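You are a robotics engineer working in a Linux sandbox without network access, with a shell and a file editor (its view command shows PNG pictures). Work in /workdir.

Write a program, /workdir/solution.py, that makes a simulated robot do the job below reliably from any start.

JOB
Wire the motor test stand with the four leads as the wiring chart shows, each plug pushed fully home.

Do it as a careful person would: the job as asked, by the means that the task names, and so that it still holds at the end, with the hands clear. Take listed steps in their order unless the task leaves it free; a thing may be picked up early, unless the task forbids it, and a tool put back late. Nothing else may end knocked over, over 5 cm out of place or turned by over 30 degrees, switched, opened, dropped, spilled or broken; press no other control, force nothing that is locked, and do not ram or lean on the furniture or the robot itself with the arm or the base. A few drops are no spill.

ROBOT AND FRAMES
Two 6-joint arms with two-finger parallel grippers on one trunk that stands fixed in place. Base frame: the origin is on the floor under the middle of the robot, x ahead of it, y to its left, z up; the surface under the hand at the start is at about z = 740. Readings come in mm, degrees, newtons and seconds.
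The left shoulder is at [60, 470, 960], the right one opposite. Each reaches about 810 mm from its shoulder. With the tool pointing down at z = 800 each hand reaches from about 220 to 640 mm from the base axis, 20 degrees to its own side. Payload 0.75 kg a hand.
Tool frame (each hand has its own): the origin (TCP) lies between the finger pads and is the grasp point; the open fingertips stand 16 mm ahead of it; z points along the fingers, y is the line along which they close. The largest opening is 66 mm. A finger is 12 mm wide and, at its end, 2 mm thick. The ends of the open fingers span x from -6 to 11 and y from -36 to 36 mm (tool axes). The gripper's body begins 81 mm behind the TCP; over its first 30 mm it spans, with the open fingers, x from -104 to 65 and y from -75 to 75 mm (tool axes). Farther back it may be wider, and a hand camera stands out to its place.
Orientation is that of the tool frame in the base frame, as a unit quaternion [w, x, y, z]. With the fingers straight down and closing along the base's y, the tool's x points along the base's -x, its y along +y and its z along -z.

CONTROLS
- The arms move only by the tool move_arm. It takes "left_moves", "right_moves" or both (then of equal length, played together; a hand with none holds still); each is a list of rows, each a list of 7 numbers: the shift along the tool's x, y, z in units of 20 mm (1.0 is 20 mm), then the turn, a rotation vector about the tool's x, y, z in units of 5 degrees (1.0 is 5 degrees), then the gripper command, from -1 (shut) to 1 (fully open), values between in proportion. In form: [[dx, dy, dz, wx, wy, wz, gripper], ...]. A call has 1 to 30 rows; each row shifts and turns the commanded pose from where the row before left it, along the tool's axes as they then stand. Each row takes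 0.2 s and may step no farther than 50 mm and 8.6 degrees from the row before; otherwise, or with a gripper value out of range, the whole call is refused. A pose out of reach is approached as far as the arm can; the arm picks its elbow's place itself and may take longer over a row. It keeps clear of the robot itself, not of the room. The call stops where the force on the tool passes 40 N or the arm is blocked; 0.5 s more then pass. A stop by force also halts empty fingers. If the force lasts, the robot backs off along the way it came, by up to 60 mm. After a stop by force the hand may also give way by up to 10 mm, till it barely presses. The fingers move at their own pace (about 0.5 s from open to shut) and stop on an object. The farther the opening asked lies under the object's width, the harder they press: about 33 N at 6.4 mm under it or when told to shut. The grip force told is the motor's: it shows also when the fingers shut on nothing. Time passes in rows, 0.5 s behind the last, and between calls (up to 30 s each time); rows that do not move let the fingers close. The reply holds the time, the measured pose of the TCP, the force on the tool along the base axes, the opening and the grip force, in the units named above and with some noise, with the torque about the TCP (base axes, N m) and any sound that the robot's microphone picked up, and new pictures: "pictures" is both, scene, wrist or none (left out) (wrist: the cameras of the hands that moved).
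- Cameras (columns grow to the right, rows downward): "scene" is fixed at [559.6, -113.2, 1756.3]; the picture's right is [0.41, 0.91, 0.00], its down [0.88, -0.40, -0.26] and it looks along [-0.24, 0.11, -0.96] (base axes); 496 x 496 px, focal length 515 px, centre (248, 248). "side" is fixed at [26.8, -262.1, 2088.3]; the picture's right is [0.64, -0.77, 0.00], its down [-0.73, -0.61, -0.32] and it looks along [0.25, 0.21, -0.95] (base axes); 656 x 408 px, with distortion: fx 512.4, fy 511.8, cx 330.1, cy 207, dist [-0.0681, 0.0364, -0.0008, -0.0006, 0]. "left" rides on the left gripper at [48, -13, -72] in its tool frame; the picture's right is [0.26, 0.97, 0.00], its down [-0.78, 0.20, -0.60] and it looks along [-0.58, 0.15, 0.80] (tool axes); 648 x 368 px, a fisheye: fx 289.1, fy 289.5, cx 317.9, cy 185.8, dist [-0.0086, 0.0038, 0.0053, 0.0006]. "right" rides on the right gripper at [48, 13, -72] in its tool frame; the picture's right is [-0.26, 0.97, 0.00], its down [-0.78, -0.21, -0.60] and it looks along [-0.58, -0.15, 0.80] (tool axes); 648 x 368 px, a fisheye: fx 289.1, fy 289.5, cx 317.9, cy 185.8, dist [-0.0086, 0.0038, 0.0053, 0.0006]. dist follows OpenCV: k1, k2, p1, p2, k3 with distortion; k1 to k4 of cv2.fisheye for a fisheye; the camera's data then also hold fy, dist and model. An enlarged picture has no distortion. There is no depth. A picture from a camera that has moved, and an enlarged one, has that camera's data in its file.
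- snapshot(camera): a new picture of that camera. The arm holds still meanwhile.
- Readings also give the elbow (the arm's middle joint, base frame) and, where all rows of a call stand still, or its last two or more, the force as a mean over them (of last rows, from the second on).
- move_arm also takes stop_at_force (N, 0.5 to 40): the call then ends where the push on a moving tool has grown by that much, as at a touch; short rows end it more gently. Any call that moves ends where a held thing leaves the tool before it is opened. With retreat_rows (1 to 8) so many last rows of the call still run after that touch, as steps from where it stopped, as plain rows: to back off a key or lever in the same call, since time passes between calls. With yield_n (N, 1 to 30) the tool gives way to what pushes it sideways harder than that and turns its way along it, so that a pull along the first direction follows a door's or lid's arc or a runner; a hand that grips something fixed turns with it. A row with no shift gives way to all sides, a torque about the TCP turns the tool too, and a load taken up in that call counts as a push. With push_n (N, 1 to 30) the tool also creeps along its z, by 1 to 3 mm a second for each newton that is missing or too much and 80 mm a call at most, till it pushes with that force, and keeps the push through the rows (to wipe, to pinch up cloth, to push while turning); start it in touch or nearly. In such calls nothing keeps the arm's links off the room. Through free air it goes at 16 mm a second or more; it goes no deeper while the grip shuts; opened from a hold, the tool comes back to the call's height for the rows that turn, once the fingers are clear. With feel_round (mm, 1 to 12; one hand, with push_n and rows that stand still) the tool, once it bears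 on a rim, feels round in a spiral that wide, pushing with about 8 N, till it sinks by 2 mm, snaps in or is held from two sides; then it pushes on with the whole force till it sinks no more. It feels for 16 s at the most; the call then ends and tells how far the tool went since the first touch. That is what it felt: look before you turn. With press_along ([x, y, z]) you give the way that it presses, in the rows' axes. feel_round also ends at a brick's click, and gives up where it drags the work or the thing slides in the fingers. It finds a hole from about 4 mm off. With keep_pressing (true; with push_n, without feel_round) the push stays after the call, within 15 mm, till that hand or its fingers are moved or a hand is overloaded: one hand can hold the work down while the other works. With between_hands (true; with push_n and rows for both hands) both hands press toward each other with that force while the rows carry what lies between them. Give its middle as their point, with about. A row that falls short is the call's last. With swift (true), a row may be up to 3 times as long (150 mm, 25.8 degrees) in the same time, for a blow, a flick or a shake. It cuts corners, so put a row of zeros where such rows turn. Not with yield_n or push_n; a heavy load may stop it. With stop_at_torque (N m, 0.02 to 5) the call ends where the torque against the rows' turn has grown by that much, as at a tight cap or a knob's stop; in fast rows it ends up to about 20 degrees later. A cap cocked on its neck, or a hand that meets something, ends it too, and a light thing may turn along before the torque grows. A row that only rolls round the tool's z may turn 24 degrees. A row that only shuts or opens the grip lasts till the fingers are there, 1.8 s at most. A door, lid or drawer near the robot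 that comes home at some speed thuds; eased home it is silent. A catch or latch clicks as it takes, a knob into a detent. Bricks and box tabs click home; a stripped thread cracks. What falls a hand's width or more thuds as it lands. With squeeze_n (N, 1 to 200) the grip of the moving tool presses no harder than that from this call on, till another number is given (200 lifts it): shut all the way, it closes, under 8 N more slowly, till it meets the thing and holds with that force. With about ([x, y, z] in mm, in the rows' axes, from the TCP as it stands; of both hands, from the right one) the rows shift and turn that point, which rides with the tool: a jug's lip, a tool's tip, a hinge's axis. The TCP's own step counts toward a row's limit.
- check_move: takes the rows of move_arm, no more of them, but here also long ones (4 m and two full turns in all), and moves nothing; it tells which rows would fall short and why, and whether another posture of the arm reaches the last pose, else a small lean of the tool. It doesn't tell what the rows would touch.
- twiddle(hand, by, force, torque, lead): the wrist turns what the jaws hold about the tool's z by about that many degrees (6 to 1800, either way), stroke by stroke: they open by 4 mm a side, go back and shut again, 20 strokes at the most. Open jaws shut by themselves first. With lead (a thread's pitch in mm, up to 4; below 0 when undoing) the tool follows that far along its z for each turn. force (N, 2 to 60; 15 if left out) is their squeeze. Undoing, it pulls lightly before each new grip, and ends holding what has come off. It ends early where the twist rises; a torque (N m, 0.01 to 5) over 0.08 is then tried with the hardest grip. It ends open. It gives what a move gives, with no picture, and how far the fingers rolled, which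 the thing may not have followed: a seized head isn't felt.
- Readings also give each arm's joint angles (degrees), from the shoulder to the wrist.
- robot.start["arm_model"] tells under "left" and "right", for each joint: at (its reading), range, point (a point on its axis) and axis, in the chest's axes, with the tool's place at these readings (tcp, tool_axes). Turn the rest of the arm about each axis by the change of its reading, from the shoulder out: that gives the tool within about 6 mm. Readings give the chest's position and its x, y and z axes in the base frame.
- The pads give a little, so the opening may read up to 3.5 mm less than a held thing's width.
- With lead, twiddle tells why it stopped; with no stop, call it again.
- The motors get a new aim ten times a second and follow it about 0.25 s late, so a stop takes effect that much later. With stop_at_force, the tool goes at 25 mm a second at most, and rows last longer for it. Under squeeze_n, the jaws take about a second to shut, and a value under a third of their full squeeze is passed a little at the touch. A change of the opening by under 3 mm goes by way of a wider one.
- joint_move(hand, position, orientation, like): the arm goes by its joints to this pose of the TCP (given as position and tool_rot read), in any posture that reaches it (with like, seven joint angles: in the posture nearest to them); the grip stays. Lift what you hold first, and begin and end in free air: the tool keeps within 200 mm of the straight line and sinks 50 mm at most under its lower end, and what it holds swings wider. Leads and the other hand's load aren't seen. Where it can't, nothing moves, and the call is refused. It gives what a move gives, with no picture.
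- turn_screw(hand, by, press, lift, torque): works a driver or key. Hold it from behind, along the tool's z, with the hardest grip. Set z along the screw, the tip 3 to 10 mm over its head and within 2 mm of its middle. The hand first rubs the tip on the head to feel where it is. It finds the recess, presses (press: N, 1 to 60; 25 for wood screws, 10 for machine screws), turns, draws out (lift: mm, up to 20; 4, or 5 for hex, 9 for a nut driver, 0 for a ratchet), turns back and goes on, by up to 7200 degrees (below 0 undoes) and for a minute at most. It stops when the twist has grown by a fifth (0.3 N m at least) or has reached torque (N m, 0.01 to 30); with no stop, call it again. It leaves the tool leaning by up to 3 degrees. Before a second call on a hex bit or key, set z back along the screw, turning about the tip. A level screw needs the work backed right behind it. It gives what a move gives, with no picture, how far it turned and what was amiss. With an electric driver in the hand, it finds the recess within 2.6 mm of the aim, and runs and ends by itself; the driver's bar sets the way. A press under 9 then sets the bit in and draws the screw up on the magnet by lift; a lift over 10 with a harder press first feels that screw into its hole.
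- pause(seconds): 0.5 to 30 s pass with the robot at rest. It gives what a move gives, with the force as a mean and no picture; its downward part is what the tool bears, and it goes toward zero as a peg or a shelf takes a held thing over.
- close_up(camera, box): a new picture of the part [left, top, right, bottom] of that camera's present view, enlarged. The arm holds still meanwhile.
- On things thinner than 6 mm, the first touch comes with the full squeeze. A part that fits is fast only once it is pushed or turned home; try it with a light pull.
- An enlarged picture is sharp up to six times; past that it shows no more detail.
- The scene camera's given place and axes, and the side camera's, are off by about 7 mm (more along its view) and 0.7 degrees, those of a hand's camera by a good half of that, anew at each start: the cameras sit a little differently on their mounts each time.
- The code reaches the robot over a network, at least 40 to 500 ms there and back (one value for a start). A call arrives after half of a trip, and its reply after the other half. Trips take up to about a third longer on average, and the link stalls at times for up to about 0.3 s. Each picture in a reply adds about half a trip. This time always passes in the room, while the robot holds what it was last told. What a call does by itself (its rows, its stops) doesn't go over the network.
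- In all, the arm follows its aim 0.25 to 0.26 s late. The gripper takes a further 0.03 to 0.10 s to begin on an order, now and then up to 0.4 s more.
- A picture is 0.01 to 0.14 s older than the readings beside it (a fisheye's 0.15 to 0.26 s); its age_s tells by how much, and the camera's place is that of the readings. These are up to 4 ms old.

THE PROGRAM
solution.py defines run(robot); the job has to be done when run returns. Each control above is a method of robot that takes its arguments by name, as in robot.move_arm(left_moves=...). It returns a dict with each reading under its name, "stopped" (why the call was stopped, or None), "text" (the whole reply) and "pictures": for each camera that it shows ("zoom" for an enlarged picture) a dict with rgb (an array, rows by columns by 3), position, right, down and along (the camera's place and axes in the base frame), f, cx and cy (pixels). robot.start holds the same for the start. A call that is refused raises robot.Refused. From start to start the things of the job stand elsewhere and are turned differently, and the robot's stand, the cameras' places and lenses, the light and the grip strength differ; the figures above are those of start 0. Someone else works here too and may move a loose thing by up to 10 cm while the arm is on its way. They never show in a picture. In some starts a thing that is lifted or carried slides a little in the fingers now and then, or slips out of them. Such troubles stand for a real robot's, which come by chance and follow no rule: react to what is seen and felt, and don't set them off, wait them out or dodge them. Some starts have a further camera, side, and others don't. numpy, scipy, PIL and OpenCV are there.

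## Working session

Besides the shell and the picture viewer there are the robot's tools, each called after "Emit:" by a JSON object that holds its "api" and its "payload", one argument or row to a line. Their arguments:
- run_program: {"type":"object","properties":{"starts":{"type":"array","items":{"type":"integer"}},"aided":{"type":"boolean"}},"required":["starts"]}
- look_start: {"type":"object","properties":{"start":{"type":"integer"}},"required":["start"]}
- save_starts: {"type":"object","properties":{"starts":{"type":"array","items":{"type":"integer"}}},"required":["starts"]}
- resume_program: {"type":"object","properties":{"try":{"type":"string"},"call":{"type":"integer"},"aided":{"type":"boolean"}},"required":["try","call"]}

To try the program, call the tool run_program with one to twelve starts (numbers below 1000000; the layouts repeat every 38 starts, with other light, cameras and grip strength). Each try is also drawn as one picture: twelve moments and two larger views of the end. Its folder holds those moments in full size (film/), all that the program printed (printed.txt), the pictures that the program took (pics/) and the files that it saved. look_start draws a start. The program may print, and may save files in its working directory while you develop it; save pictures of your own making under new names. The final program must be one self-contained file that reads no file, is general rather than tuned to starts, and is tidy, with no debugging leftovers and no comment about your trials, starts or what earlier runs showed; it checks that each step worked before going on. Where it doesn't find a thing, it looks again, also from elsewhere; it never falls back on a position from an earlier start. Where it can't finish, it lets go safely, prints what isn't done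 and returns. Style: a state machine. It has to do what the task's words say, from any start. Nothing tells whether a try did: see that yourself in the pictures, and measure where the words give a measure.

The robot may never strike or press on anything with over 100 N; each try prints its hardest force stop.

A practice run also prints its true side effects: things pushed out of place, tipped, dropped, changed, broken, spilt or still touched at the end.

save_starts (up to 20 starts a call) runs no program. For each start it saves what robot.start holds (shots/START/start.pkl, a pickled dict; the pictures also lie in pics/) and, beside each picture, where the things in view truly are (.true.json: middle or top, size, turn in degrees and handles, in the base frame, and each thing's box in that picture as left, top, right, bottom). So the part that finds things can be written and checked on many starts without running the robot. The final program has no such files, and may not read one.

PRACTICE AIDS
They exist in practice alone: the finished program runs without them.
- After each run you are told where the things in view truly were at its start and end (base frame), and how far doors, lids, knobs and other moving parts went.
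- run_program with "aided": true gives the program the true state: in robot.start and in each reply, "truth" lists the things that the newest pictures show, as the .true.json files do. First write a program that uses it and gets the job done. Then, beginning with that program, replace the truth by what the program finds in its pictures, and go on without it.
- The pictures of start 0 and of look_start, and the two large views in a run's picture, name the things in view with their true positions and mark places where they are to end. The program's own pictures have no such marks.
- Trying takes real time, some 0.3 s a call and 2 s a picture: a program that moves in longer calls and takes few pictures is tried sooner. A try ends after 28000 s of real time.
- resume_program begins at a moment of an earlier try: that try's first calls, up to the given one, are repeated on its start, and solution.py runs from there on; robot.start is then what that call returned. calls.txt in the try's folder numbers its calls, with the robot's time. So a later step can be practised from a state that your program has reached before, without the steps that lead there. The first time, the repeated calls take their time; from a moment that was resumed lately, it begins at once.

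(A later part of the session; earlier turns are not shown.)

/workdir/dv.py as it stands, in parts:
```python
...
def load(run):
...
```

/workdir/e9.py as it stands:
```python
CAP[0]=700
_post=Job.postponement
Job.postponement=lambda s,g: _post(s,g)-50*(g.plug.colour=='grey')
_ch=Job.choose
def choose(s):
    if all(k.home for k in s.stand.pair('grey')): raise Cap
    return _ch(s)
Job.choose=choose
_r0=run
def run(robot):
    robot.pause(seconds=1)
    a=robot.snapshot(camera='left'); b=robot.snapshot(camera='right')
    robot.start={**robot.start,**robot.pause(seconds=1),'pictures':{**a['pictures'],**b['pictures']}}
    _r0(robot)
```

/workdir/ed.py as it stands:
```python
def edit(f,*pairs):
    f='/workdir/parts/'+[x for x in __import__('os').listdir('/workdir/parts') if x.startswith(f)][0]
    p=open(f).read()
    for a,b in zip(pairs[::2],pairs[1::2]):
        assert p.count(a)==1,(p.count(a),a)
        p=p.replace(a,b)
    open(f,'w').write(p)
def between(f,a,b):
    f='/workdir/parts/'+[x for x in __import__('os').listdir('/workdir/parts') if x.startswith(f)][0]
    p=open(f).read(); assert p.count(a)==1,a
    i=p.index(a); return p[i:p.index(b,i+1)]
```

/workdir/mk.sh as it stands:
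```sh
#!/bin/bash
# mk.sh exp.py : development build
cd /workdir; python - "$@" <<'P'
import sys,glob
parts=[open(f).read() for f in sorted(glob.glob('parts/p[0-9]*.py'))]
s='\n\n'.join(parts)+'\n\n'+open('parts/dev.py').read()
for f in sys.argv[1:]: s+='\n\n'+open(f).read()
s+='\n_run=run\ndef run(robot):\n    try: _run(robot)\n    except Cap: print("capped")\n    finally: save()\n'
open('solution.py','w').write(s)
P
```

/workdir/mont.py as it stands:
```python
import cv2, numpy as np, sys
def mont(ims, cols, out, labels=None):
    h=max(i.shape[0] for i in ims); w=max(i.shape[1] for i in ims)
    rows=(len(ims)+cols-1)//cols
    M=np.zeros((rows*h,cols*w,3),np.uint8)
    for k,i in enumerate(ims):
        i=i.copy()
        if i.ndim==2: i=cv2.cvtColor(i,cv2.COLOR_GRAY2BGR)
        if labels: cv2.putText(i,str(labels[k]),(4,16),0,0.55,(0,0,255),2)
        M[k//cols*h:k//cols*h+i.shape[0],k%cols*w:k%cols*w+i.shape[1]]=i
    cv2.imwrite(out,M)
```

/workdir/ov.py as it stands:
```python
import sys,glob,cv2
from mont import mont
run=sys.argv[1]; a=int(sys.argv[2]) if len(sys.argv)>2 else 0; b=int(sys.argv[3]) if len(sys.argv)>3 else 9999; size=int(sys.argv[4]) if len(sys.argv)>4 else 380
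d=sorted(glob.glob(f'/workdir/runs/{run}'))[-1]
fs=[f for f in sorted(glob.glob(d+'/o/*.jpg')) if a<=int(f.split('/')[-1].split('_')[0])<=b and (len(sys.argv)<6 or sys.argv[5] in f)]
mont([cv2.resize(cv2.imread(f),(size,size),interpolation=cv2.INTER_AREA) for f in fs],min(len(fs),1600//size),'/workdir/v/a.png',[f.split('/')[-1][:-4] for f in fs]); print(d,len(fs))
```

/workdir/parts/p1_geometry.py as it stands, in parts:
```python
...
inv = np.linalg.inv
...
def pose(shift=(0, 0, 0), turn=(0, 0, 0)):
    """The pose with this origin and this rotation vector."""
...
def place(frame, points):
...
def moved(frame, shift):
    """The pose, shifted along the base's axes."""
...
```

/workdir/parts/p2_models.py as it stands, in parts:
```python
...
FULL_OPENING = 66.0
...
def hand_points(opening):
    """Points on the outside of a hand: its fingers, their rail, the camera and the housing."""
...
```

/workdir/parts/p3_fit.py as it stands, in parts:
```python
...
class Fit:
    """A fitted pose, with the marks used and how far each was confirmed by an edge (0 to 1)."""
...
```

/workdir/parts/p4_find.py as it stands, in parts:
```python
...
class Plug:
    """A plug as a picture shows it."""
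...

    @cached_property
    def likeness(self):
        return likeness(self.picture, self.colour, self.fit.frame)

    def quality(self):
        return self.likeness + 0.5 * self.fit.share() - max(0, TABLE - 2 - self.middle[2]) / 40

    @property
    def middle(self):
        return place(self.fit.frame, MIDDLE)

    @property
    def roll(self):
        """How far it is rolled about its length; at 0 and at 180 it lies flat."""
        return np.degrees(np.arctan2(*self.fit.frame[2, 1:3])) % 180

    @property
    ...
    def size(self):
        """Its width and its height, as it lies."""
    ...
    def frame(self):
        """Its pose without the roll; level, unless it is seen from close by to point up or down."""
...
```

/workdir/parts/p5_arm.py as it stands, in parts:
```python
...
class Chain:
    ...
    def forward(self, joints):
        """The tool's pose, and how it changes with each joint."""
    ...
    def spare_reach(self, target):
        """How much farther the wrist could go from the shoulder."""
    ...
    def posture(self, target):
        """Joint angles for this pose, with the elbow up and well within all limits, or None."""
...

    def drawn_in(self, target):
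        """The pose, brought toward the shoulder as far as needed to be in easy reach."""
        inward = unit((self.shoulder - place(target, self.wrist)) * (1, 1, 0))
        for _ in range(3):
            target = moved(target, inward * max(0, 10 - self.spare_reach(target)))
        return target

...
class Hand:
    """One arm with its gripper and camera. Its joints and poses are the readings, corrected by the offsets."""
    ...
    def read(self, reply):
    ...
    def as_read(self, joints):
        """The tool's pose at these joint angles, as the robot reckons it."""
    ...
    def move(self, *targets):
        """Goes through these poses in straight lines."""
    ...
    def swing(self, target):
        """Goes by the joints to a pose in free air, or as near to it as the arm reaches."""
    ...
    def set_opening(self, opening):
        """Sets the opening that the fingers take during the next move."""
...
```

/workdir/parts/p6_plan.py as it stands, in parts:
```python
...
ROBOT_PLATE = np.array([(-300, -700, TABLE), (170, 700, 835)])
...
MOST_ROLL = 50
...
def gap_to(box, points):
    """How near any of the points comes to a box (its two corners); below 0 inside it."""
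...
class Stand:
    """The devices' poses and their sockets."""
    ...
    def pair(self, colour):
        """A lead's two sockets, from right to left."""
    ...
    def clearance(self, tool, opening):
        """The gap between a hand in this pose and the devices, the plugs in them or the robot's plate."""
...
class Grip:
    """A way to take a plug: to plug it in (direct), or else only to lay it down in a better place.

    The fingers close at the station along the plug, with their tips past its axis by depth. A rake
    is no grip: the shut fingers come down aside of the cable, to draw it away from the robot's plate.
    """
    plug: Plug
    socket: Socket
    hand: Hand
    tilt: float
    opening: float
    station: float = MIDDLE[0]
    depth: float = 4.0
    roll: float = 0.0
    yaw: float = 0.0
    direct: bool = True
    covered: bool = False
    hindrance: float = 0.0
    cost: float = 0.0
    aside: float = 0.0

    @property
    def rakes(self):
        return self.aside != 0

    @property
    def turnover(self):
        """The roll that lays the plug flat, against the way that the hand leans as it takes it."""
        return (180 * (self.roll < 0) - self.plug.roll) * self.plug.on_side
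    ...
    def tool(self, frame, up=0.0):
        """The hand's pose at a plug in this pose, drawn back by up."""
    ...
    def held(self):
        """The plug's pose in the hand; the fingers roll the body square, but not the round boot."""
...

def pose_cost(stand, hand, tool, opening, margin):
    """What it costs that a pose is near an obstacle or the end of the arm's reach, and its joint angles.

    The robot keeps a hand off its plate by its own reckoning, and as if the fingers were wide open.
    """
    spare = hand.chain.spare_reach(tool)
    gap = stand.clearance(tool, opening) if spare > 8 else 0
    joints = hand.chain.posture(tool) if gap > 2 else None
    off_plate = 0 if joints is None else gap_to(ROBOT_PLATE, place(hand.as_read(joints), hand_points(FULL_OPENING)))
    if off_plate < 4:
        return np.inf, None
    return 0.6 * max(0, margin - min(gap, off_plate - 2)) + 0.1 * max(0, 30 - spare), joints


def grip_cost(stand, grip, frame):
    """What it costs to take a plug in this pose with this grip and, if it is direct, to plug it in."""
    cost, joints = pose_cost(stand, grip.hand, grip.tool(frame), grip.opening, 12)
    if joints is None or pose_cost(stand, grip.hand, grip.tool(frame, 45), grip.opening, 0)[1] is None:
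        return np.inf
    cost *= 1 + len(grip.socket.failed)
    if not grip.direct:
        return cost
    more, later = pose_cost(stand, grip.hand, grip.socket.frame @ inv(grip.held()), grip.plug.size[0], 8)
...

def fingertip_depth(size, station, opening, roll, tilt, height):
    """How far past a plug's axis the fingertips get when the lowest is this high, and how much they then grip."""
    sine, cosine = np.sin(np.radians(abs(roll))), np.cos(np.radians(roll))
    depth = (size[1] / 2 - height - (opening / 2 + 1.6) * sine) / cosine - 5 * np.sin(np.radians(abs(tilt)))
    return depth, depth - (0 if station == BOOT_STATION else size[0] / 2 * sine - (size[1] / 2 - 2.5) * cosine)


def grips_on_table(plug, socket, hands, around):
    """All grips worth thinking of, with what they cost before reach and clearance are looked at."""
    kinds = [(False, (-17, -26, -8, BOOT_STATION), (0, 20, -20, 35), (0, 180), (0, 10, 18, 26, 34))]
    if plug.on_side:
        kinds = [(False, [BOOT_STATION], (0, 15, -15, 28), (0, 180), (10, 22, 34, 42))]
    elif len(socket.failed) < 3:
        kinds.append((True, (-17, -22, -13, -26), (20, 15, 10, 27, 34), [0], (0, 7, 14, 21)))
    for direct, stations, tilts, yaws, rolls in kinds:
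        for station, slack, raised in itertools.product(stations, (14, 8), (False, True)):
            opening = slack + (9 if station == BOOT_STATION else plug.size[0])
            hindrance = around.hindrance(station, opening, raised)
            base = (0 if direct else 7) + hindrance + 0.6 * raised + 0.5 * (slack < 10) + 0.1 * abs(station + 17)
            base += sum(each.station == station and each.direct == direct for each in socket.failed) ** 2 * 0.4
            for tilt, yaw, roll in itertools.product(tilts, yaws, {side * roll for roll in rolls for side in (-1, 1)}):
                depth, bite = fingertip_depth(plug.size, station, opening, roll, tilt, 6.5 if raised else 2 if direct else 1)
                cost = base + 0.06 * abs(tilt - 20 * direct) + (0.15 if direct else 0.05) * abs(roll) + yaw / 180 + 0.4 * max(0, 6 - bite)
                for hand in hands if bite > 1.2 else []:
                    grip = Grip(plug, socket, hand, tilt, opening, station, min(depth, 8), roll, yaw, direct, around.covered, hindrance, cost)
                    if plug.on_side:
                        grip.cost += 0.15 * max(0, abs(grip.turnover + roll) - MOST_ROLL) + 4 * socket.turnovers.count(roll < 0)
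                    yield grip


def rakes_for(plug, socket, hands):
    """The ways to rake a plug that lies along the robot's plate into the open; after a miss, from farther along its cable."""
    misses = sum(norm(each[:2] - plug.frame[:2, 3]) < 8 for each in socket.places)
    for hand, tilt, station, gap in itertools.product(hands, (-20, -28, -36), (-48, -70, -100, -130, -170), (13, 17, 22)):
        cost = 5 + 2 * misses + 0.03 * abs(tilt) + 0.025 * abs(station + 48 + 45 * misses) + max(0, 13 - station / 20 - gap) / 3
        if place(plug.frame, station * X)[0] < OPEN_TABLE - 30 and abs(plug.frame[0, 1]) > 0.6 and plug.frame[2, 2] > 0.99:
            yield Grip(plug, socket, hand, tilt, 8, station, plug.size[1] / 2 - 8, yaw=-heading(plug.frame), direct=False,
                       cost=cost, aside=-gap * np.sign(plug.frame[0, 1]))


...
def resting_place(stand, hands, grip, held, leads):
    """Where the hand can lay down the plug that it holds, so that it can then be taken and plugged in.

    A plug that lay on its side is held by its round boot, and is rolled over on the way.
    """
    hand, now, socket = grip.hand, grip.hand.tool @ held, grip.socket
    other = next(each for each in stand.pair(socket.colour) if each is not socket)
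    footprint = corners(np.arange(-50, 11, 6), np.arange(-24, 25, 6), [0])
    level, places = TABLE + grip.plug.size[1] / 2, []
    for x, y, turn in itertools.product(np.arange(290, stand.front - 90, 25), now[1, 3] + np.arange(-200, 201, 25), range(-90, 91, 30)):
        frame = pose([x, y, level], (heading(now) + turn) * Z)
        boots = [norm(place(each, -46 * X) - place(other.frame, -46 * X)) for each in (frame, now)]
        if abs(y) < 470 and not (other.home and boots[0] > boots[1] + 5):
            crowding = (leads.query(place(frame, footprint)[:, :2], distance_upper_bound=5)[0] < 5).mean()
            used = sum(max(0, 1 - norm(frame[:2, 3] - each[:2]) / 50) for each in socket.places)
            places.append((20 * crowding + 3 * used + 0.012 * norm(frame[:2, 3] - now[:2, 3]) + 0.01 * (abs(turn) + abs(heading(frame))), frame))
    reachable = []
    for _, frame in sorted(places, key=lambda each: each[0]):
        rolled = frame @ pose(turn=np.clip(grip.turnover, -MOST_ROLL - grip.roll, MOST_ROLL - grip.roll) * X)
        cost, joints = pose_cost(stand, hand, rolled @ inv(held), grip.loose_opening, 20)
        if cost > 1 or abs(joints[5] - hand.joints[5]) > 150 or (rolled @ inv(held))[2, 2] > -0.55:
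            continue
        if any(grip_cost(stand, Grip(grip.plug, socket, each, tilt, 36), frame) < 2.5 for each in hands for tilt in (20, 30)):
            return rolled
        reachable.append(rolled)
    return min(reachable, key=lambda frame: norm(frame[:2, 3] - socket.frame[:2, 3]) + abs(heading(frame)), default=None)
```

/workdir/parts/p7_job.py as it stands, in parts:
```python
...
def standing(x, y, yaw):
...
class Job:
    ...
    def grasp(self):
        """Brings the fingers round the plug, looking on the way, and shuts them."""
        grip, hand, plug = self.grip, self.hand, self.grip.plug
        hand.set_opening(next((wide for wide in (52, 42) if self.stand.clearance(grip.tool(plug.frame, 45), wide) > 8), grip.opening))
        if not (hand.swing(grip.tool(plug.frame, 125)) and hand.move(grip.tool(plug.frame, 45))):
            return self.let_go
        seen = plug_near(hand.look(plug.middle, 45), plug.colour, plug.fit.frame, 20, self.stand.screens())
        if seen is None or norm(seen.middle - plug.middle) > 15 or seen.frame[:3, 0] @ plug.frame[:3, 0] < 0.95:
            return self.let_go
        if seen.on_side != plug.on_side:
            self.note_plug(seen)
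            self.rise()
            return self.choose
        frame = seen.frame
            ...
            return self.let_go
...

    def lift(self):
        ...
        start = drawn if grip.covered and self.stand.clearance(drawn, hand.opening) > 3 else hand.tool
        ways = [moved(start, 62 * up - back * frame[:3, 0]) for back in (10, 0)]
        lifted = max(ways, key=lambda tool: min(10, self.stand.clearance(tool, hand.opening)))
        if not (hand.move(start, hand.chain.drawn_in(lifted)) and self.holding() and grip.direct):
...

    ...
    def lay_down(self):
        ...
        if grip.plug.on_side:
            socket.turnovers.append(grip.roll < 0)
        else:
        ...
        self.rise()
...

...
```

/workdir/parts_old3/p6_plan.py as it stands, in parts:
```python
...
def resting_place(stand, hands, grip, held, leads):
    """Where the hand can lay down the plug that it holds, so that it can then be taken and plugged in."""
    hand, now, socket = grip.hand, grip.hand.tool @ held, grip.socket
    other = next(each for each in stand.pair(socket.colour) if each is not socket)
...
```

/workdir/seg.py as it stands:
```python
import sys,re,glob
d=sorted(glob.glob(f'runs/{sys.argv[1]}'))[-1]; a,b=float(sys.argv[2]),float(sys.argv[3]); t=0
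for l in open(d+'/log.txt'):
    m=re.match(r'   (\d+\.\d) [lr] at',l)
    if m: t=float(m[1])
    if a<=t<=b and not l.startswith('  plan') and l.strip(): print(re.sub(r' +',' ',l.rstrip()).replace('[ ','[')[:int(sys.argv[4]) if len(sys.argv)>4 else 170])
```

```bash
cd /workdir && python - <<'P'
from ed import *
edit('p6','''            base += sum(each.station == station and each.direct == direct for each in socket.failed) ** 2 * 0.4
''','''            base += 0.4 * sum(each.station == station for each in failed) ** 2
''',
'''        for station, slack, raised in''','''        failed = [each for each in socket.failed if each.direct == direct]
        for station, slack, raised in''',
'''                for hand in hands if bite > 1.2 else []:
''','''                cost += sum(max(0, 1.2 - (abs(each.roll - roll) + abs(each.tilt - tilt) + abs(each.yaw - yaw)) / 25) for each in failed)
                for hand in hands if bite > 1.2 else []:
''')
edit('p7','''        hand.set_opening(next((wide for wide in (52, 42) if self.stand.clearance(grip.tool(plug.frame, 45), wide) > 8), grip.opening))
        if not (hand.swing(grip.tool(plug.frame, 125)) and hand.move(grip.tool(plug.frame, 45))):
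''','''        near = grip.tool(plug.frame, 45)
        hand.set_opening(next((wide for wide in (52, 42) if self.stand.clearance(near, wide) > 8), grip.opening))
        if not (hand.swing(moved(near, 80 * Z)) and hand.move(near)):
''',
'''        ways = [moved(start, 62 * up - back * frame[:3, 0]) for back in (10, 0)]
''','''        ways = [moved(start, 62 * way - back * frame[:3, 0]) for way in (up, Z) for back in (10, 0)]
''')
P
./mk.sh e9.py && python -c "import solution"
```

```text
(no output)
```

Emit:
{"api": "resume_program", "payload": {
  "try": "030_start49",
  "call": 97
}}

```text
start 49: the program ran to its end; ended at 534 s after 228 calls; force stops 0; side effects: none; picture: runs/034_start49/film.png
truly, at the start (base frame, mm): orange lead middle [370.0, -156.0, 746.0]; orange plug middle [357.0, 46.0, 751.0], turned 5.0 degrees; orange plug middle [369.0, -359.0, 750.0], turned 178.0 degrees; grey lead middle [386.0, 86.0, 744.0]; grey plug middle [345.0, 262.0, 748.0], turned 5.0 degrees; grey plug middle [427.0, -89.0, 748.0], turned -176.0 degrees; yellow lead middle [377.0, 15.0, 745.0]; yellow plug middle [426.0, 263.0, 748.0], turned -12.0 degrees; yellow plug middle [327.0, -233.0, 748.0], turned 169.0 degrees; green lead middle [204.0, 35.0, 743.0]; green plug middle [204.0, 348.0, 747.0], turned 0.0 degrees; green plug middle [200.0, -277.0, 747.0], turned 180.0 degrees; wiring chart middle [724.0, 30.0, 873.0], turned -89.0 degrees
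truly, at the end (base frame, mm): orange lead middle [370.0, -156.0, 746.0]; orange plug middle [357.0, 46.0, 751.0], turned 5.0 degrees; orange plug middle [369.0, -359.0, 750.0], turned 178.0 degrees; grey lead middle [389.0, 228.0, 761.0]; grey plug middle [468.0, 320.0, 776.0], turned 90.0 degrees; grey plug middle [468.0, 185.0, 776.0], turned -90.0 degrees; yellow lead middle [371.0, 16.0, 745.0]; yellow plug middle [423.0, 262.0, 748.0], turned -22.0 degrees; yellow plug middle [327.0, -233.0, 748.0], turned 169.0 degrees; green lead middle [204.0, 35.0, 743.0]; green plug middle [204.0, 348.0, 747.0], turned 0.0 degrees; green plug middle [200.0, -277.0, 747.0], turned 180.0 degrees; wiring chart middle [724.0, 30.0, 873.0], turned -89.0 degrees
capped
```

```bash
cd /workdir && python seg.py 034_start49 270 500 200 | grep -v both: | grep -v 'PRESS\|REL' | head -75; python ov.py 034_start49 25 36 390
```

```text
 273.4 r at [334.3 -368.6 1059.8] 7 err [-2.3 1.4 0.5] F [6. 3.5 3.9] w 66.0 g 0.0
 277.6 r at [311. -369. 1069.6] 4 err [1.2 1. 1. ] F [-6.4 -2.2 -2.9] w 66.0 g 0.1
PLUGS
 yellow [422.83 257.8 746.58] 75 0.99
 yellow [325.27 -228.34 743.09] -102 0.99
 orange [367.33 -353.1 750.85] -93 0.98
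 orange [356.57 41.06 748.79] 94 0.96
 green [199.57 -269.7 739.57] -92 0.98
 green [203.54 344.29 745.28] 89 0.96
 grey [463.94 185.06 771.75] -1 0.61
 grey [338.62 261.71 732.52] 97 0.76
STATE choose
 PLAN grey [464. 185. 772.] -> servo t0f0 left direct st -17.0 op 35 dep 4.0 roll 0.0 tilt 20 yaw 0.0 hind 0.0 cost 1.1 post -46.9
STATE approach
 281.6 r at [310.3 -369.2 1068.5] 1 err [0.5 0.8 -0.1] F [0.9 0. 3. ] w 66.0 g 0.1
 284.1 l at [480.9 169.6 963.3] 8 err [-1.9 -2.1 -5.4] F [-16.1 11.6 -4.4] w 66.0 g 0.1
 [25] grey 0.80: share 0.85 n 177 cost 0.0 [480.1 184.3 772.5] hd -0.6 [0.4 0.8]
STATE choose
 PLAN grey [463. 184. 773.] -> servo t0f0 left direct st -17.0 op 35 dep 4.0 roll 0.0 tilt 20 yaw 0.0 hind 0.0 cost 0.6 post -47.9 close
STATE grasp
 288.8 l at [457.4 184.8 911.5] 8 err [-0.3 0.3 2.7] F [10.2 -7. -1.1] w 52.0 g 0.0
 290.5 l at [457.4 184.6 829.5] 4 err [-0.3 0. 0.7] F [2.7 -0.6 3.5] w 52.0 g 0.0
 [26] grey 0.99: share 0.66 n 313 cost 0.1 [479.5 186.6 776.1] hd -0.6 [1.6 -0.1]
 294.1 l at [456.5 183.8 828.1] 1 err [-1.1 -0.8 -0.7] F [2.3 -1.4 2.8] w 35.0 g 0.1
 295.4 l at [456.8 187. 801.6] 2 err [-0.3 0.1 0.6] F [-0.1 -1.3 4.5] w 35.0 g 0.2
 297.3 l at [457.3 187. 786.8] 5 err [0.3 0.1 -0.2] F [1.1 -1.1 4.1] w 35.0 g 0.1
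 [27] grey 0.96: share 0.78 n 312 cost 0.0 [480. 186.5 775.7] hd -0.7 [0.4 -0.1]
GRASP error [-0.63 0.32 -0.43]
 300.9 l at [457. 186.9 786. ] 1 err [-0.1 0.1 -1. ] F [1.7 -3.6 4.8] w 19.6 g 28.8
STATE push
 304.7 l at [456.9 186.7 786.3] 4 err [0.6 0.2 0.1] F [-7.5 5.5 0.9] w 19.6 g 29.1
 308.6 l at [457. 186.6 786.3] 4 err [1. -0.3 0.1] F [-3.5 1.5 1.2] w 19.6 g 28.5
 312.4 l at [457. 186.6 786.2] 4 err [0.9 -0.2 0. ] F [-6.3 2.3 2.3] w 19.6 g 29.2
 316.3 l at [457.1 186.7 786.2] 4 err [0.9 -0.2 0.2] F [-10.9 4.3 1.8] w 19.6 g 29.3
 320.1 l at [457.3 186.8 786.2] 4 err [0.8 -0.2 0.1] F [-14.8 3.7 3.1] w 19.6 g 28.7
 324.0 l at [457.4 186.8 786. ] 4 err [0.9 -0.1 -0.1] F [-16.8 3.7 4.9] w 19.6 g 28.6
 327.8 l at [457.3 186.6 786. ] 4 err [0.7 -0.3 0. ] F [-0.7 -1.2 2.6] w 19.6 g 28.9
STATE release
 329.1 l at [456.6 186.2 785.5] 1 err [0. -0.7 -0.6] F [-1.7 0.4 0.4] w 34.5 g 0.1
 331.3 l at [451.5 189.9 891.9] 6 err [-0.1 3.7 1.9] F [-0.6 0.9 -6. ] w 34.5 g 0.0
 332.6 l at [459.6 183.8 893. ] 2 err [0.1 -1.8 -0.2] F [-9.7 6.2 0.2] w 66.0 g 0.1
 [35] inspect grey 0.06 0.98: share 0.79 n 269 cost 5.4 [479.6 186.9 775.4] hd -0.4 [1.6 0.1]
 [35] inspect grey 0.06 0.98: share 0.98 n 331 cost 0.0 [478.3 96.8 775.4] hd -0.4 [0.1 0.7]
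STATE choose
 PLAN grey [339. 262. 733.] -> jog b t0f0 left direct st -17 op 35 dep 4.8 roll 0 tilt 20 yaw 0 hind 0.0 cost 0.0 post -51.8
STATE approach
 337.1 l at [360. 247.7 929.5] 6 err [2.8 -0.2 -0. ] F [7.9 -7.2 -0.6] w 66.0 g 0.1
 [36] grey 0.83 on side: share 0.88 n 182 cost 0.0 [335.4 281.9 748.9] hd 96.6 [89.8 1.4]
STATE choose
 PLAN grey [337. 265. 749.] -> jog b t0f0 left SHIFT st -42 op 17 dep 3.7 roll -42 tilt 0 yaw 0 hind 0.0 cost 13.0 post -53.0 close
STATE grasp
 346.3 l at [315.3 243. 880. ] 33 err [13.2 7.2 8.1] F [4.5 -7.1 -4.4] w 17.2 g 0.0
 347.8 l at [303.5 235.4 874.9] 33 err [1.4 -0.4 2.9] F [4. -7.3 -3.9] w 17.2 g 0.1
 349.6 l at [301.5 235.2 793.6] 4 err [-0.6 -0.5 1.6] F [-3. 4.4 5.3] w 17.2 g 0.1
 [37] grey 0.40 on side: share 0.89 n 229 cost 24.8 [331.2 288.4 748.1] hd 96.8 [90.1 -0.2]
 353.1 l at [302.2 234. 793.1] 1 err [0. -1.8 1.1] F [-2.2 4.2 4.2] w 17.2 g 0.1
 354.4 l at [317.8 243.4 768.6] 2 err [-0.8 -1.2 1. ] F [-2.1 1.2 4.2] w 17.2 g 0.1
 356.6 l at [326. 245.7 757.9] 6 err [-2. -0. 0.7] F [-6.6 3.8 11.7] w 16.8 g 0.1
 358.1 l at [327.2 245.2 757.7] 3 err [-0.8 -0.5 0.5] F [-8.9 4.6 14.1] w 16.8 g 0.1
GRASP error [-0.44 0.86 0.49]
 359.4 l at [331. 242.1 758.1] 1 err [3. -3.6 0.9] F [-3.4 1.6 9.1] w 3.1 g 29.4
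STATE lift
 361.1 l at [330.9 238.1 814.7] 4 err [-1.3 5.9 -5.4] F [0.4 1.9 -6.7] w 3.1 g 29.4
STATE lay_down
LAY at [335.38 281.91 749.37] 96.64608347607381
 363.2 l at [332.7 235.9 775.2] 5 err [-0.5 0.5 2.9] F [-3.3 5.2 4.2] w 3.1 g 29.0
 365.1 l at [333.8 233.1 760.8] 5 err [0.6 -2.3 0.5] F [-3.9 3.3 6.9] w 3.1 g 28.6
 366.8 l at [333.9 233. 760.8] 1 err [0.7 -2.4 0.6] F [0.4 -1.1 -0.2] w 16.2 g 0.1
 369.2 l at [315.4 232.3 887.3] 7 err [1.5 1.5 -2.7] F [1.1 2.2 -7.2] w 16.2 g 0.0
STATE approach
 376.1 l at [351.8 254. 935.6] 33 err [-4.2 2.8 -10.7] F [-7.5 5.6 -2.1] w 66.0 g 0.1
 377.6 l at [354.4 247.7 946.3] 33 err [-1.5 -3.6 -0.1] F [-8.7 5. -1.5] w 66.0 g 0.1
 [38] grey 0.83 on side: share 0.82 n 178 cost 2.4 [330.5 272.1 749.3] hd 102.2 [100.8 0.2]
STATE choose
 PLAN grey [334. 256. 749.] -> jog b t1f0 left SHIFT st -42 op 17 dep 4.6 roll 34 tilt 0 yaw 0 hind 0.0 cost 14.8 post -53.0 close
/workdir/runs/034_start49 12
```

View /workdir/v/a.png

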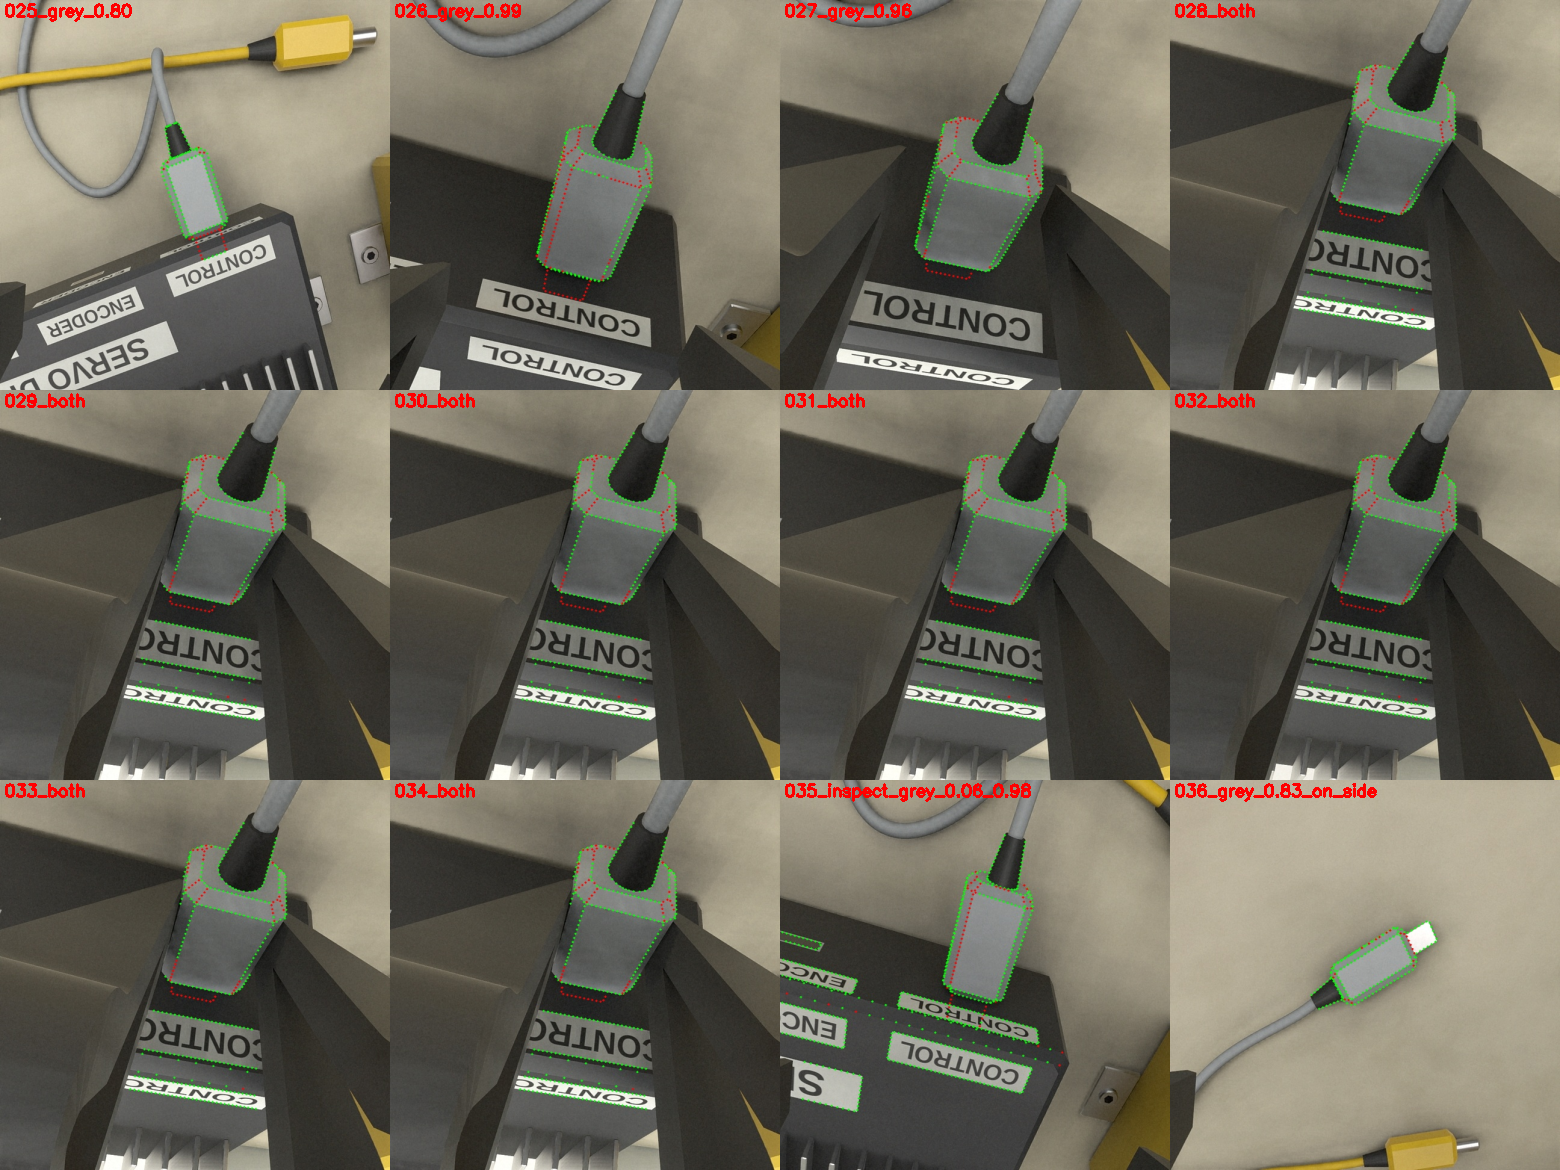

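```bash
cd /workdir && python seg.py 034_start49 377 540 180 | grep -v both: | grep -v 'PRESS\|REL' | cut -c1-150| head -60; python - <<'P'
import pickle,numpy as np
s=pickle.load(open('/workdir/shots/0/start.pkl','rb'))
for k in('left','right'): print(s['arm_model'][k]['range'], s['arm_model'][k]['at'])
P
```

```text
 377.6 l at [354.4 247.7 946.3] 33 err [-1.5 -3.6 -0.1] F [-8.7 5. -1.5] w 66.0 g 0.1
 [38] grey 0.83 on side: share 0.82 n 178 cost 2.4 [330.5 272.1 749.3] hd 102.2 [100.8 0.2]
STATE choose
 PLAN grey [334. 256. 749.] -> jog b t1f0 left SHIFT st -42 op 17 dep 4.6 roll 34 tilt 0 yaw 0 hind 0.0 cost 14.8 post -53.0 close
STATE grasp
 385.0 l at [371.5 238.4 875.4] 21 err [1.3 0.7 -0.6] F [-10. 4.4 1.3] w 52.0 g 0.0
 386.7 l at [371.6 237.1 798.5] 4 err [1.4 -0.7 2.4] F [2.2 -0.4 3.1] w 52.0 g 0.1
 [39] grey 0.58 on side: share 0.75 n 296 cost 2.7 [326.3 276.9 750.4] hd 102.5 [101.4 0.3]
 390.5 l at [369.8 237.8 796.5] 1 err [-0.4 0.1 0.5] F [-4.9 3. 3.3] w 17.0 g 0.0
 391.8 l at [351. 238.9 774. ] 2 err [1.8 -0.1 2.4] F [2.4 -0.1 2.8] w 17.0 g 0.1
 393.9 l at [341.8 237.2 759.6] 6 err [0.3 -0.1 -0.3] F [2.9 -0.5 3.5] w 17.0 g 0.1
GRASP error [-0.14 -0.25 -0.32]
 395.2 l at [340.2 234.2 760.6] 1 err [-1.3 -3. 0.6] F [2.5 -1.1 5.9] w 3.2 g 28.7
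STATE lift
 397.0 l at [374.2 233.9 806.9] 4 err [-2.1 2.2 -5. ] F [-0.4 -0.2 -5.8] w 3.2 g 28.4
STATE lay_down
LAY at [330.51 272.13 749.37] 102.18559335649407
 399.1 l at [348.3 231.4 774.5] 6 err [2.5 1.7 1.9] F [-8.2 5.5 3.8] w 3.1 g 29.0
 401.1 l at [347.1 227.7 763.9] 5 err [1.3 -2. 3.3] F [2.4 -1.1 6. ] w 3.1 g 29.1
 402.4 l at [346.3 227.9 762. ] 1 err [0.4 -1.8 1.3] F [1.7 -0.3 4.3] w 16.0 g 0.0
 404.7 l at [363.2 230.4 885.6] 7 err [0.8 -1.1 -4.4] F [-1.3 -0.7 -4.9] w 16.0 g 0.0
STATE approach
 409.8 l at [352.4 244.3 950.2] 21 err [0.1 3.1 3.8] F [8.9 -6.6 0.6] w 66.0 g 0.0
 [40] grey 0.88 on side: share 0.92 n 164 cost 0.0 [325.5 262.6 748.3] hd 102.1 [90.1 0.3]
STATE choose
 PLAN grey [329. 246. 748.] -> jog b t2f0 left SHIFT st -42 op 17 dep 3.7 roll 42 tilt 0 yaw 0 hind 0.0 cost 17.0 post -53.0 close
STATE grasp
 417.2 l at [372.1 227.6 869.6] 21 err [0.3 -2. -1.4] F [-11.2 3.9 1.4] w 52.0 g 0.1
 419.0 l at [371.4 227.8 792.3] 4 err [-0.5 -1.8 1.3] F [2.6 -1.3 2.7] w 52.0 g 0.0
 [41] grey 0.61 on side: share 0.82 n 265 cost 23.9 [321. 267.3 748.4] hd 102.4 [90.8 0.3]
 422.7 l at [371. 228.3 791.4] 1 err [-0.8 -1.3 0.4] F [-0.3 0. 2.6] w 17.0 g 0.0
 424.1 l at [349.6 231.8 768.6] 2 err [2.4 1.7 0.6] F [8.6 -2.3 -3.4] w 17.0 g 0.2
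 426.2 l at [337.6 227.8 758.5] 6 err [-0.5 -0.3 0.8] F [3.6 -0.1 4.3] w 16.8 g 0.2
GRASP error [-0.18 0.51 0.84]
 427.3 l at [339.5 227.7 761.8] 1 err [1.4 -0.3 4.2] F [1.4 1.8 8.2] w 3.2 g 28.9
STATE lift
 429.0 l at [338.8 218.9 816.3] 4 err [-2.8 0.9 -7.5] F [-1.2 0.9 -6. ] w 3.2 g 29.2
STATE lay_down
LAY at [365. 258.09 750.5 ] 42.772071137725604
 436.3 l at [324.6 236.6 822.8] 55 err [-0.9 -1.4 48.4] F [-1.2 -0.8 0.3] w 3.1 g 28.5
 442.2 l at [324.4 234.5 779.1] 55 err [-1.1 -3.5 4.8] F [-4.5 1.8 6.5] w 3.2 g 28.9
 444.4 l at [326.5 236.7 761.2] 6 err [1. -1.3 -1.1] F [-3.8 0.5 7.1] w 3.1 g 29.3
 445.7 l at [327.1 236.8 761.6] 1 err [1.7 -1.2 -0.7] F [-2.6 -0.3 6.6] w 16.2 g 0.0
 452.4 l at [311. 257.9 885. ] 28 err [-0.9 4.6 -5. ] F [2.5 -0.8 -2.5] w 16.2 g 0.1
STATE approach
 457.2 l at [371. 234. 944.2] 19 err [0. 1.5 -3.2] F [-8.2 7. -1. ] w 66.0 g 0.1
 [42] grey 0.88: share 0.78 n 195 cost 13.2 [362. 263. 748.8] hd 47.1 [-22.6 0.7]
STATE choose
 PLAN grey [350. 251. 749.] -> jog b t3f0 left direct st -17 op 35 dep 4.8 roll 0 tilt 20 yaw 0 hind 0.0 cost 0.0 post -52.8 close
STATE grasp
 463.2 l at [345.5 245.9 885.6] 14 err [-1.2 -0.7 1.4] F [8.2 -6. -2.3] w 52.0 g 0.0
 464.9 l at [344.5 246.4 804.8] 4 err [-2.2 -0.2 0.5] F [0.9 -0.2 3.2] w 52.0 g 0.2
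 [43] grey 0.91: share 0.83 n 282 cost 0.1 [361. 267.9 751. ] hd 47.1 [-22.6 0.3]
 468.4 l at [344.9 247.3 803.5] 1 err [-1.9 0.8 -0.7] F [2.2 -0.6 3.1] w 35.0 g 0.2
 469.8 l at [345.4 248. 777.7] 2 err [-0.3 -3.5 2.4] F [1.5 -2.1 4. ] w 35.0 g 0.1
 471.9 l at [346.4 251.3 761.1] 6 err [0.8 -0.2 -0.2] F [1.1 -2.3 3.7] w 35.0 g 0.0
 [44] grey 0.83: share 0.74 n 286 cost 0.0 [361.1 268.1 751.4] hd 47.1 [-22.5 0.2]
GRASP error [0.25 0.03 -0.8 ]
 475.4 l at [346.2 252.7 760.5] 1 err [0.6 1.3 -0.8] F [0.2 -0.9 3.9] w 19.7 g 28.7
STATE lift
[[-175.0, 175.0], [-104.0, 70.0], [0.0, 0.0], [2.0, 178.0], [-175.0, 175.0], [-105.0, 126.0], [-175.0, 175.0]] [52.31, 19.52, 0.01, 78.59, 0.05, 83.22, 52.13]
[[-175.0, 175.0], [-104.0, 70.0], [0.0, 0.0], [2.0, 178.0], [-175.0, 175.0], [-105.0, 126.0], [-175.0, 175.0]] [51.55, 14.66, 0.0, 74.92, 0.02, 91.71, 51.32]
```

```bash
cd /workdir && ls shots | tr '\n' ' '; cat > t16.py <<'P'
exec(open('dv.py').read())
import types,collections
def log(*a): pass
st=pickle.load(open('shots/11/start.pkl','rb'))
rob=types.SimpleNamespace(start=st)
hands=[Hand(rob,s) for s in('left','right')]
stand=Stand({'jog box':standing(478,321,0),'servo drive':standing(478,95,0),'motor block':standing(477,-215,0)})
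stand.pair('grey')[0].home=True
sock=stand.pair('grey')[1]
plug=Plug('grey',Fit(pose([335.4,281.9,749],96.6*Z)@pose(turn=90*X),None,None),None,True)
for roll in(-42,34,42):
  for yaw in (0,180):
    g=Grip(plug,sock,hands[0],0,17,-42,3.7,roll,yaw,False)
    h=hands[0]; q=h.chain.posture(g.tool(plug.frame)); print(roll,yaw,q)
    if q is None: continue
    h.joints=q; h.tool=h.chain.forward(q)[0]
    for turn in range(-90,91,30):
        fr=pose([340,257,750],(96.6+turn)*Z)@pose(turn=np.clip(g.turnover,-50-roll,50-roll)*X); t=fr@inv(g.held())
        print('    ',turn,h.chain.posture(t),round(pose_cost(stand,h,t,16,20)[0],1),round(h.chain.spare_reach(t)),round(stand.clearance(t,16)))
P
python t16.py
```

```text
0 1 10 11 12 13 14 15 16 17 18 19 2 20 21 22 23 24 25 26 27 28 29 3 30 31 32 33 34 35 36 37 4 5 6 7 8 9 -42 0 [  60.49   28.85  134.52  -93.51   38.1  -115.25]
     -90 [ 55.58  47.01  92.76 -20.33  85.05  72.34] 1.4 147 18
     -60 [46.97 53.09 78.88 -4.76 95.83 85.16] 0.4 102 19
     -30 [ 37.59  55.64  73.2   10.65  98.11 101.08] inf 86 -4
     0 [ 28.19  53.41  78.16  25.13  90.7  115.23] inf 100 -3
     30 [ 19.5   47.5   91.6   39.42  76.41 123.93] inf 143 -7
     60 [ 12.59  40.16 109.49  57.91  59.5  125.09] inf 209 -4
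     90 [  9.67  33.5  128.47  89.32  45.49 114.52] 0.0 290 35
-42 180 [ 60.47  28.84 134.49 -93.33  38.14  64.57]
     -90 [  55.6    47.03   92.75  -20.41   85.02 -107.64] 0.0 147 26
     -60 [ 46.98  53.12  78.84  -4.84  95.83 -94.84] 1.9 102 17
     -30 [ 37.6   55.68  73.15  10.56  98.14 -78.92] inf 86 -4
     0 [ 28.2   53.45  78.1   25.05  90.75 -64.76] inf 100 -3
     30 [ 19.5   47.54  91.55  39.33  76.47 -56.04] inf 143 -7
     60 [ 12.58  40.19 109.45  57.81  59.56 -54.86] inf 209 -7
     90 [  9.64  33.53 128.45  89.18  45.53 -65.4 ] 10.0 290 3
34 0 [ 28.51  42.27  94.07  19.64  73.47 114.4 ]
     -90 [ 14.4   31.24 144.85 107.77  48.7  -85.15] 0.0 367 47
     -60 [ 35.72  31.28 153.   163.24  54.09 -91.61] 2.8 407 17
     -30 [  58.55   31.13  146.37 -143.65   47.96  -91.94] 0.2 375 22
     0 [  65.69   34.16  129.93  -93.83   46.97 -110.91] 0.0 297 33
     30 [  63.06   40.62  110.5   -60.8    59.91 -123.39] 0.0 213 25
     60 [  56.16   48.12   91.84  -41.44   76.93 -123.77] 0.0 144 34
     90 [  47.36   54.44   77.31  -26.85   91.92 -116.1 ] inf 98 -2
34 180 [ 28.51  42.31  94.02  19.55  73.52 -65.56]
     -90 [ 14.43  31.21 144.88 107.92  48.69  94.78] 10.8 367 4
     -60 [ 35.76  31.25 153.   163.39  54.06  88.33] inf 407 -11
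     -30 [  58.56   31.1   146.35 -143.48   47.93   87.94] inf 375 -10
     0 [ 65.68  34.14 129.91 -93.69  47.    68.95] 0.0 297 39
     30 [ 63.04  40.6  110.48 -60.71  59.97  56.53] 0.0 213 61
     60 [ 56.14  48.11  91.84 -41.37  76.99  56.19] 0.0 144 37
     90 [ 47.34  54.42  77.32 -26.78  91.96  63.89] inf 98 -10
42 0 [ 26.88  47.32  87.9   21.91  82.25 113.04]
     -90 [ 15.54  29.84 144.84 107.41  46.19 -83.17] 0.0 367 47
     -60 [ 36.17  29.52 152.53 163.22  49.96 -90.8 ] 2.2 405 18
     -30 [  57.84   29.72  145.94 -143.22   44.46  -93.49] 0.0 372 22
     0 [  64.81   33.11  129.89  -92.59   44.8  -113.14] 0.0 297 35
     30 [  62.34   39.62  110.95  -59.72   58.23 -124.83] 0.0 215 27
     60 [  55.64   46.99   92.84  -40.6    75.15 -124.39] 0.0 147 35
     90 [  47.03   53.09   78.91  -26.19   89.79 -116.19] inf 103 -1
42 180 [ 26.89  47.35  87.85  21.82  82.3  -66.94]
     -90 [ 15.57  29.81 144.87 107.57  46.18  96.76] 10.6 367 4
     -60 [ 36.21  29.49 152.53 163.38  49.93  89.14] inf 405 -9
     -30 [  57.85   29.69  145.92 -143.04   44.43   86.37] inf 372 -7
     0 [ 64.8   33.09 129.87 -92.44  44.84  66.72] 0.0 297 39
     30 [ 62.33  39.61 110.93 -59.63  58.29  55.09] 0.0 215 60
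     60 [ 55.62  46.98  92.84 -40.53  75.21  55.57] 0.0 147 36
     90 [ 47.01  53.07  78.92 -26.12  89.84  63.79] inf 103 -7
```

```bash
cd /workdir && grep -n 'heard' runs/034_start49/log.txt | cut -c1-160; grep inspect runs/034_start49/log.txt | cut -c1-80; python - <<'P'
from ed import *
edit('p5','''    def drawn_in(self, target):''','''    def glides(self, start, end):
        """Whether the tool can go straight from one pose to the other without the wrist having to unwind."""
        path = [joints for joints in map(self.posture, (start, *between(start, end, 200, 20))) if joints is not None]
        return all(np.abs(after - before).max() < 120 for before, after in zip(path, path[1:]))

    def drawn_in(self, target):''')
edit('p6', between('p6','    @property\n    def turnover','    @property\n    def loose_opening'),'',
'''    aside: float = 0.0
''','''    turnover: float = 0.0
    aside: float = 0.0
''',
between('p6','    The fingers close at the station','    plug: Plug'),
'''    The fingers close at the station along the plug, with their tips past its axis by depth. A plug on
    its side is taken by its round boot, and rolled by turnover before it is laid down. A rake is no
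    grip: the shut fingers come down aside of the cable, to draw it away from the robot's plate.
    """
''',
between('p6','                for hand in hands if bite > 1.2','\n\ndef rakes_for'),
'''                to_flat = plug.on_side * (180 * (roll < 0) - plug.roll)
                turnover = np.clip(to_flat, -MOST_ROLL - roll, MOST_ROLL - roll)
                cost += 0.15 * abs(to_flat - turnover) + 4 * sum(each * turnover > 0 for each in socket.turnovers)
                for hand in hands if bite > 1.2 else []:
                    yield Grip(plug, socket, hand, tilt, opening, station, min(depth, 8), roll, yaw, direct, around.covered, hindrance, cost, turnover)
''',
between('p6','def pose_cost','\n\ndef fingertip_depth'),
'''def pose_cost(stand, hand, tool, opening, margin):
    """What it costs that a pose is near an obstacle or the end of the arm's reach; infinite if it can't be taken.

    The robot keeps a hand off its plate by its own reckoning, and as if the fingers were wide open.
    """
    spare = hand.chain.spare_reach(tool)
    gap = stand.clearance(tool, opening) if spare > 8 else 0
    joints = hand.chain.posture(tool) if gap > 2 else None
    off_plate = 0 if joints is None else gap_to(ROBOT_PLATE, place(hand.as_read(joints), hand_points(FULL_OPENING)))
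    return np.inf if off_plate < 4 else 0.6 * max(0, margin - min(gap, off_plate - 2)) + 0.1 * max(0, 30 - spare)


def grip_cost(stand, grip, frame):
    """What it costs to take a plug in this pose with this grip and, if it is direct, to plug it in."""
    hand, tool = grip.hand, grip.tool(frame)
    cost = pose_cost(stand, hand, tool, grip.opening, 12) * (1 + len(grip.socket.failed))
    if np.isinf(cost) or np.isinf(pose_cost(stand, hand, grip.tool(frame, 45), grip.opening, 0)):
        return np.inf
    later = (grip.socket.frame if grip.direct else frame @ pose(turn=grip.turnover * X)) @ inv(grip.held())
    cost += pose_cost(stand, hand, later, grip.plug.size[0], 8) if grip.direct else 0
    return cost if cost < np.inf and hand.chain.glides(tool, later) else np.inf
''',
'''    """Where the hand can lay down the plug that it holds, so that it can then be taken and plugged in.

    A plug that lay on its side is held by its round boot, and is rolled over on the way.
    """
''','''    """Where the hand can lay down the plug that it holds, so that it can then be taken and plugged in."""
''',
between('p6','        rolled = frame @ pose(turn=np.clip','        if any(grip_cost'),
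'''        rolled = frame @ pose(turn=grip.turnover * X)
        tool = rolled @ inv(held)
        if tool[2, 2] > -0.55 or pose_cost(stand, hand, tool, grip.loose_opening, 20) > 1 or not hand.chain.glides(hand.tool, tool):
            continue
''')
edit('p7','socket.turnovers.append(grip.roll < 0)','socket.turnovers.append(grip.turnover)')
P
grep -n 'pose_cost' parts/*.py; ./mk.sh e9.py && python -c "import solution"
```

```text
298:   518.3 l at [457.8 321.6 785.3] 4 err [ 1.4  0.3 -0.2] F [-20.4   3.8   3.7] w 19.6 g 28.8  ['heard: snap']
  [35] inspect grey 0.06 0.98: share 0.79 n 269 cost 5.4 [479.6 186.9 775.4] hd 
  [35] inspect grey 0.06 0.98: share 0.98 n 331 cost 0.0 [478.3  96.8 775.4] hd 
  [57] inspect grey -0.06 0.99: share 0.74 n 266 cost 4.6 [479.4 321.6 775.5] hd
  [57] inspect grey -0.06 0.99: share 0.92 n 396 cost 0.1 [478.7 321.4 775.7] hd
parts/p6_plan.py:138:def pose_cost(stand, hand, tool, opening, margin):
parts/p6_plan.py:153:    cost = pose_cost(stand, hand, tool, grip.opening, 12) * (1 + len(grip.socket.failed))
parts/p6_plan.py:154:    if np.isinf(cost) or np.isinf(pose_cost(stand, hand, grip.tool(frame, 45), grip.opening, 0)):
parts/p6_plan.py:157:    cost += pose_cost(stand, hand, later, grip.plug.size[0], 8) if grip.direct else 0
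parts/p6_plan.py:236:        if tool[2, 2] > -0.55 or pose_cost(stand, hand, tool, grip.loose_opening, 20) > 1 or not hand.chain.glides(hand.tool, tool):
```

Emit:
{"api": "resume_program", "payload": {
  "try": "030_start49",
  "call": 97
}}

```text
start 49: the program ran to its end; ended at 452 s after 191 calls; force stops 0; side effects: none; picture: runs/035_start49/film.png
truly, at the start (base frame, mm): orange lead middle [370.0, -156.0, 746.0]; orange plug middle [357.0, 46.0, 751.0], turned 5.0 degrees; orange plug middle [369.0, -359.0, 750.0], turned 178.0 degrees; grey lead middle [386.0, 86.0, 744.0]; grey plug middle [345.0, 262.0, 748.0], turned 5.0 degrees; grey plug middle [427.0, -89.0, 748.0], turned -176.0 degrees; yellow lead middle [377.0, 15.0, 745.0]; yellow plug middle [426.0, 263.0, 748.0], turned -12.0 degrees; yellow plug middle [327.0, -233.0, 748.0], turned 169.0 degrees; green lead middle [204.0, 35.0, 743.0]; green plug middle [204.0, 348.0, 747.0], turned 0.0 degrees; green plug middle [200.0, -277.0, 747.0], turned 180.0 degrees; wiring chart middle [724.0, 30.0, 873.0], turned -89.0 degrees
truly, at the end (base frame, mm): orange lead middle [370.0, -156.0, 746.0]; orange plug middle [357.0, 46.0, 751.0], turned 5.0 degrees; orange plug middle [369.0, -359.0, 750.0], turned 178.0 degrees; grey lead middle [388.0, 228.0, 766.0]; grey plug middle [468.0, 320.0, 776.0], turned 90.0 degrees; grey plug middle [469.0, 185.0, 776.0], turned -90.0 degrees; yellow lead middle [370.0, 16.0, 744.0]; yellow plug middle [423.0, 261.0, 748.0], turned -24.0 degrees; yellow plug middle [327.0, -233.0, 748.0], turned 169.0 degrees; green lead middle [204.0, 35.0, 743.0]; green plug middle [204.0, 348.0, 747.0], turned 0.0 degrees; green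 plug middle [200.0, -277.0, 747.0], turned 180.0 degrees; wiring chart middle [724.0, 30.0, 873.0], turned -89.0 degrees
capped
```

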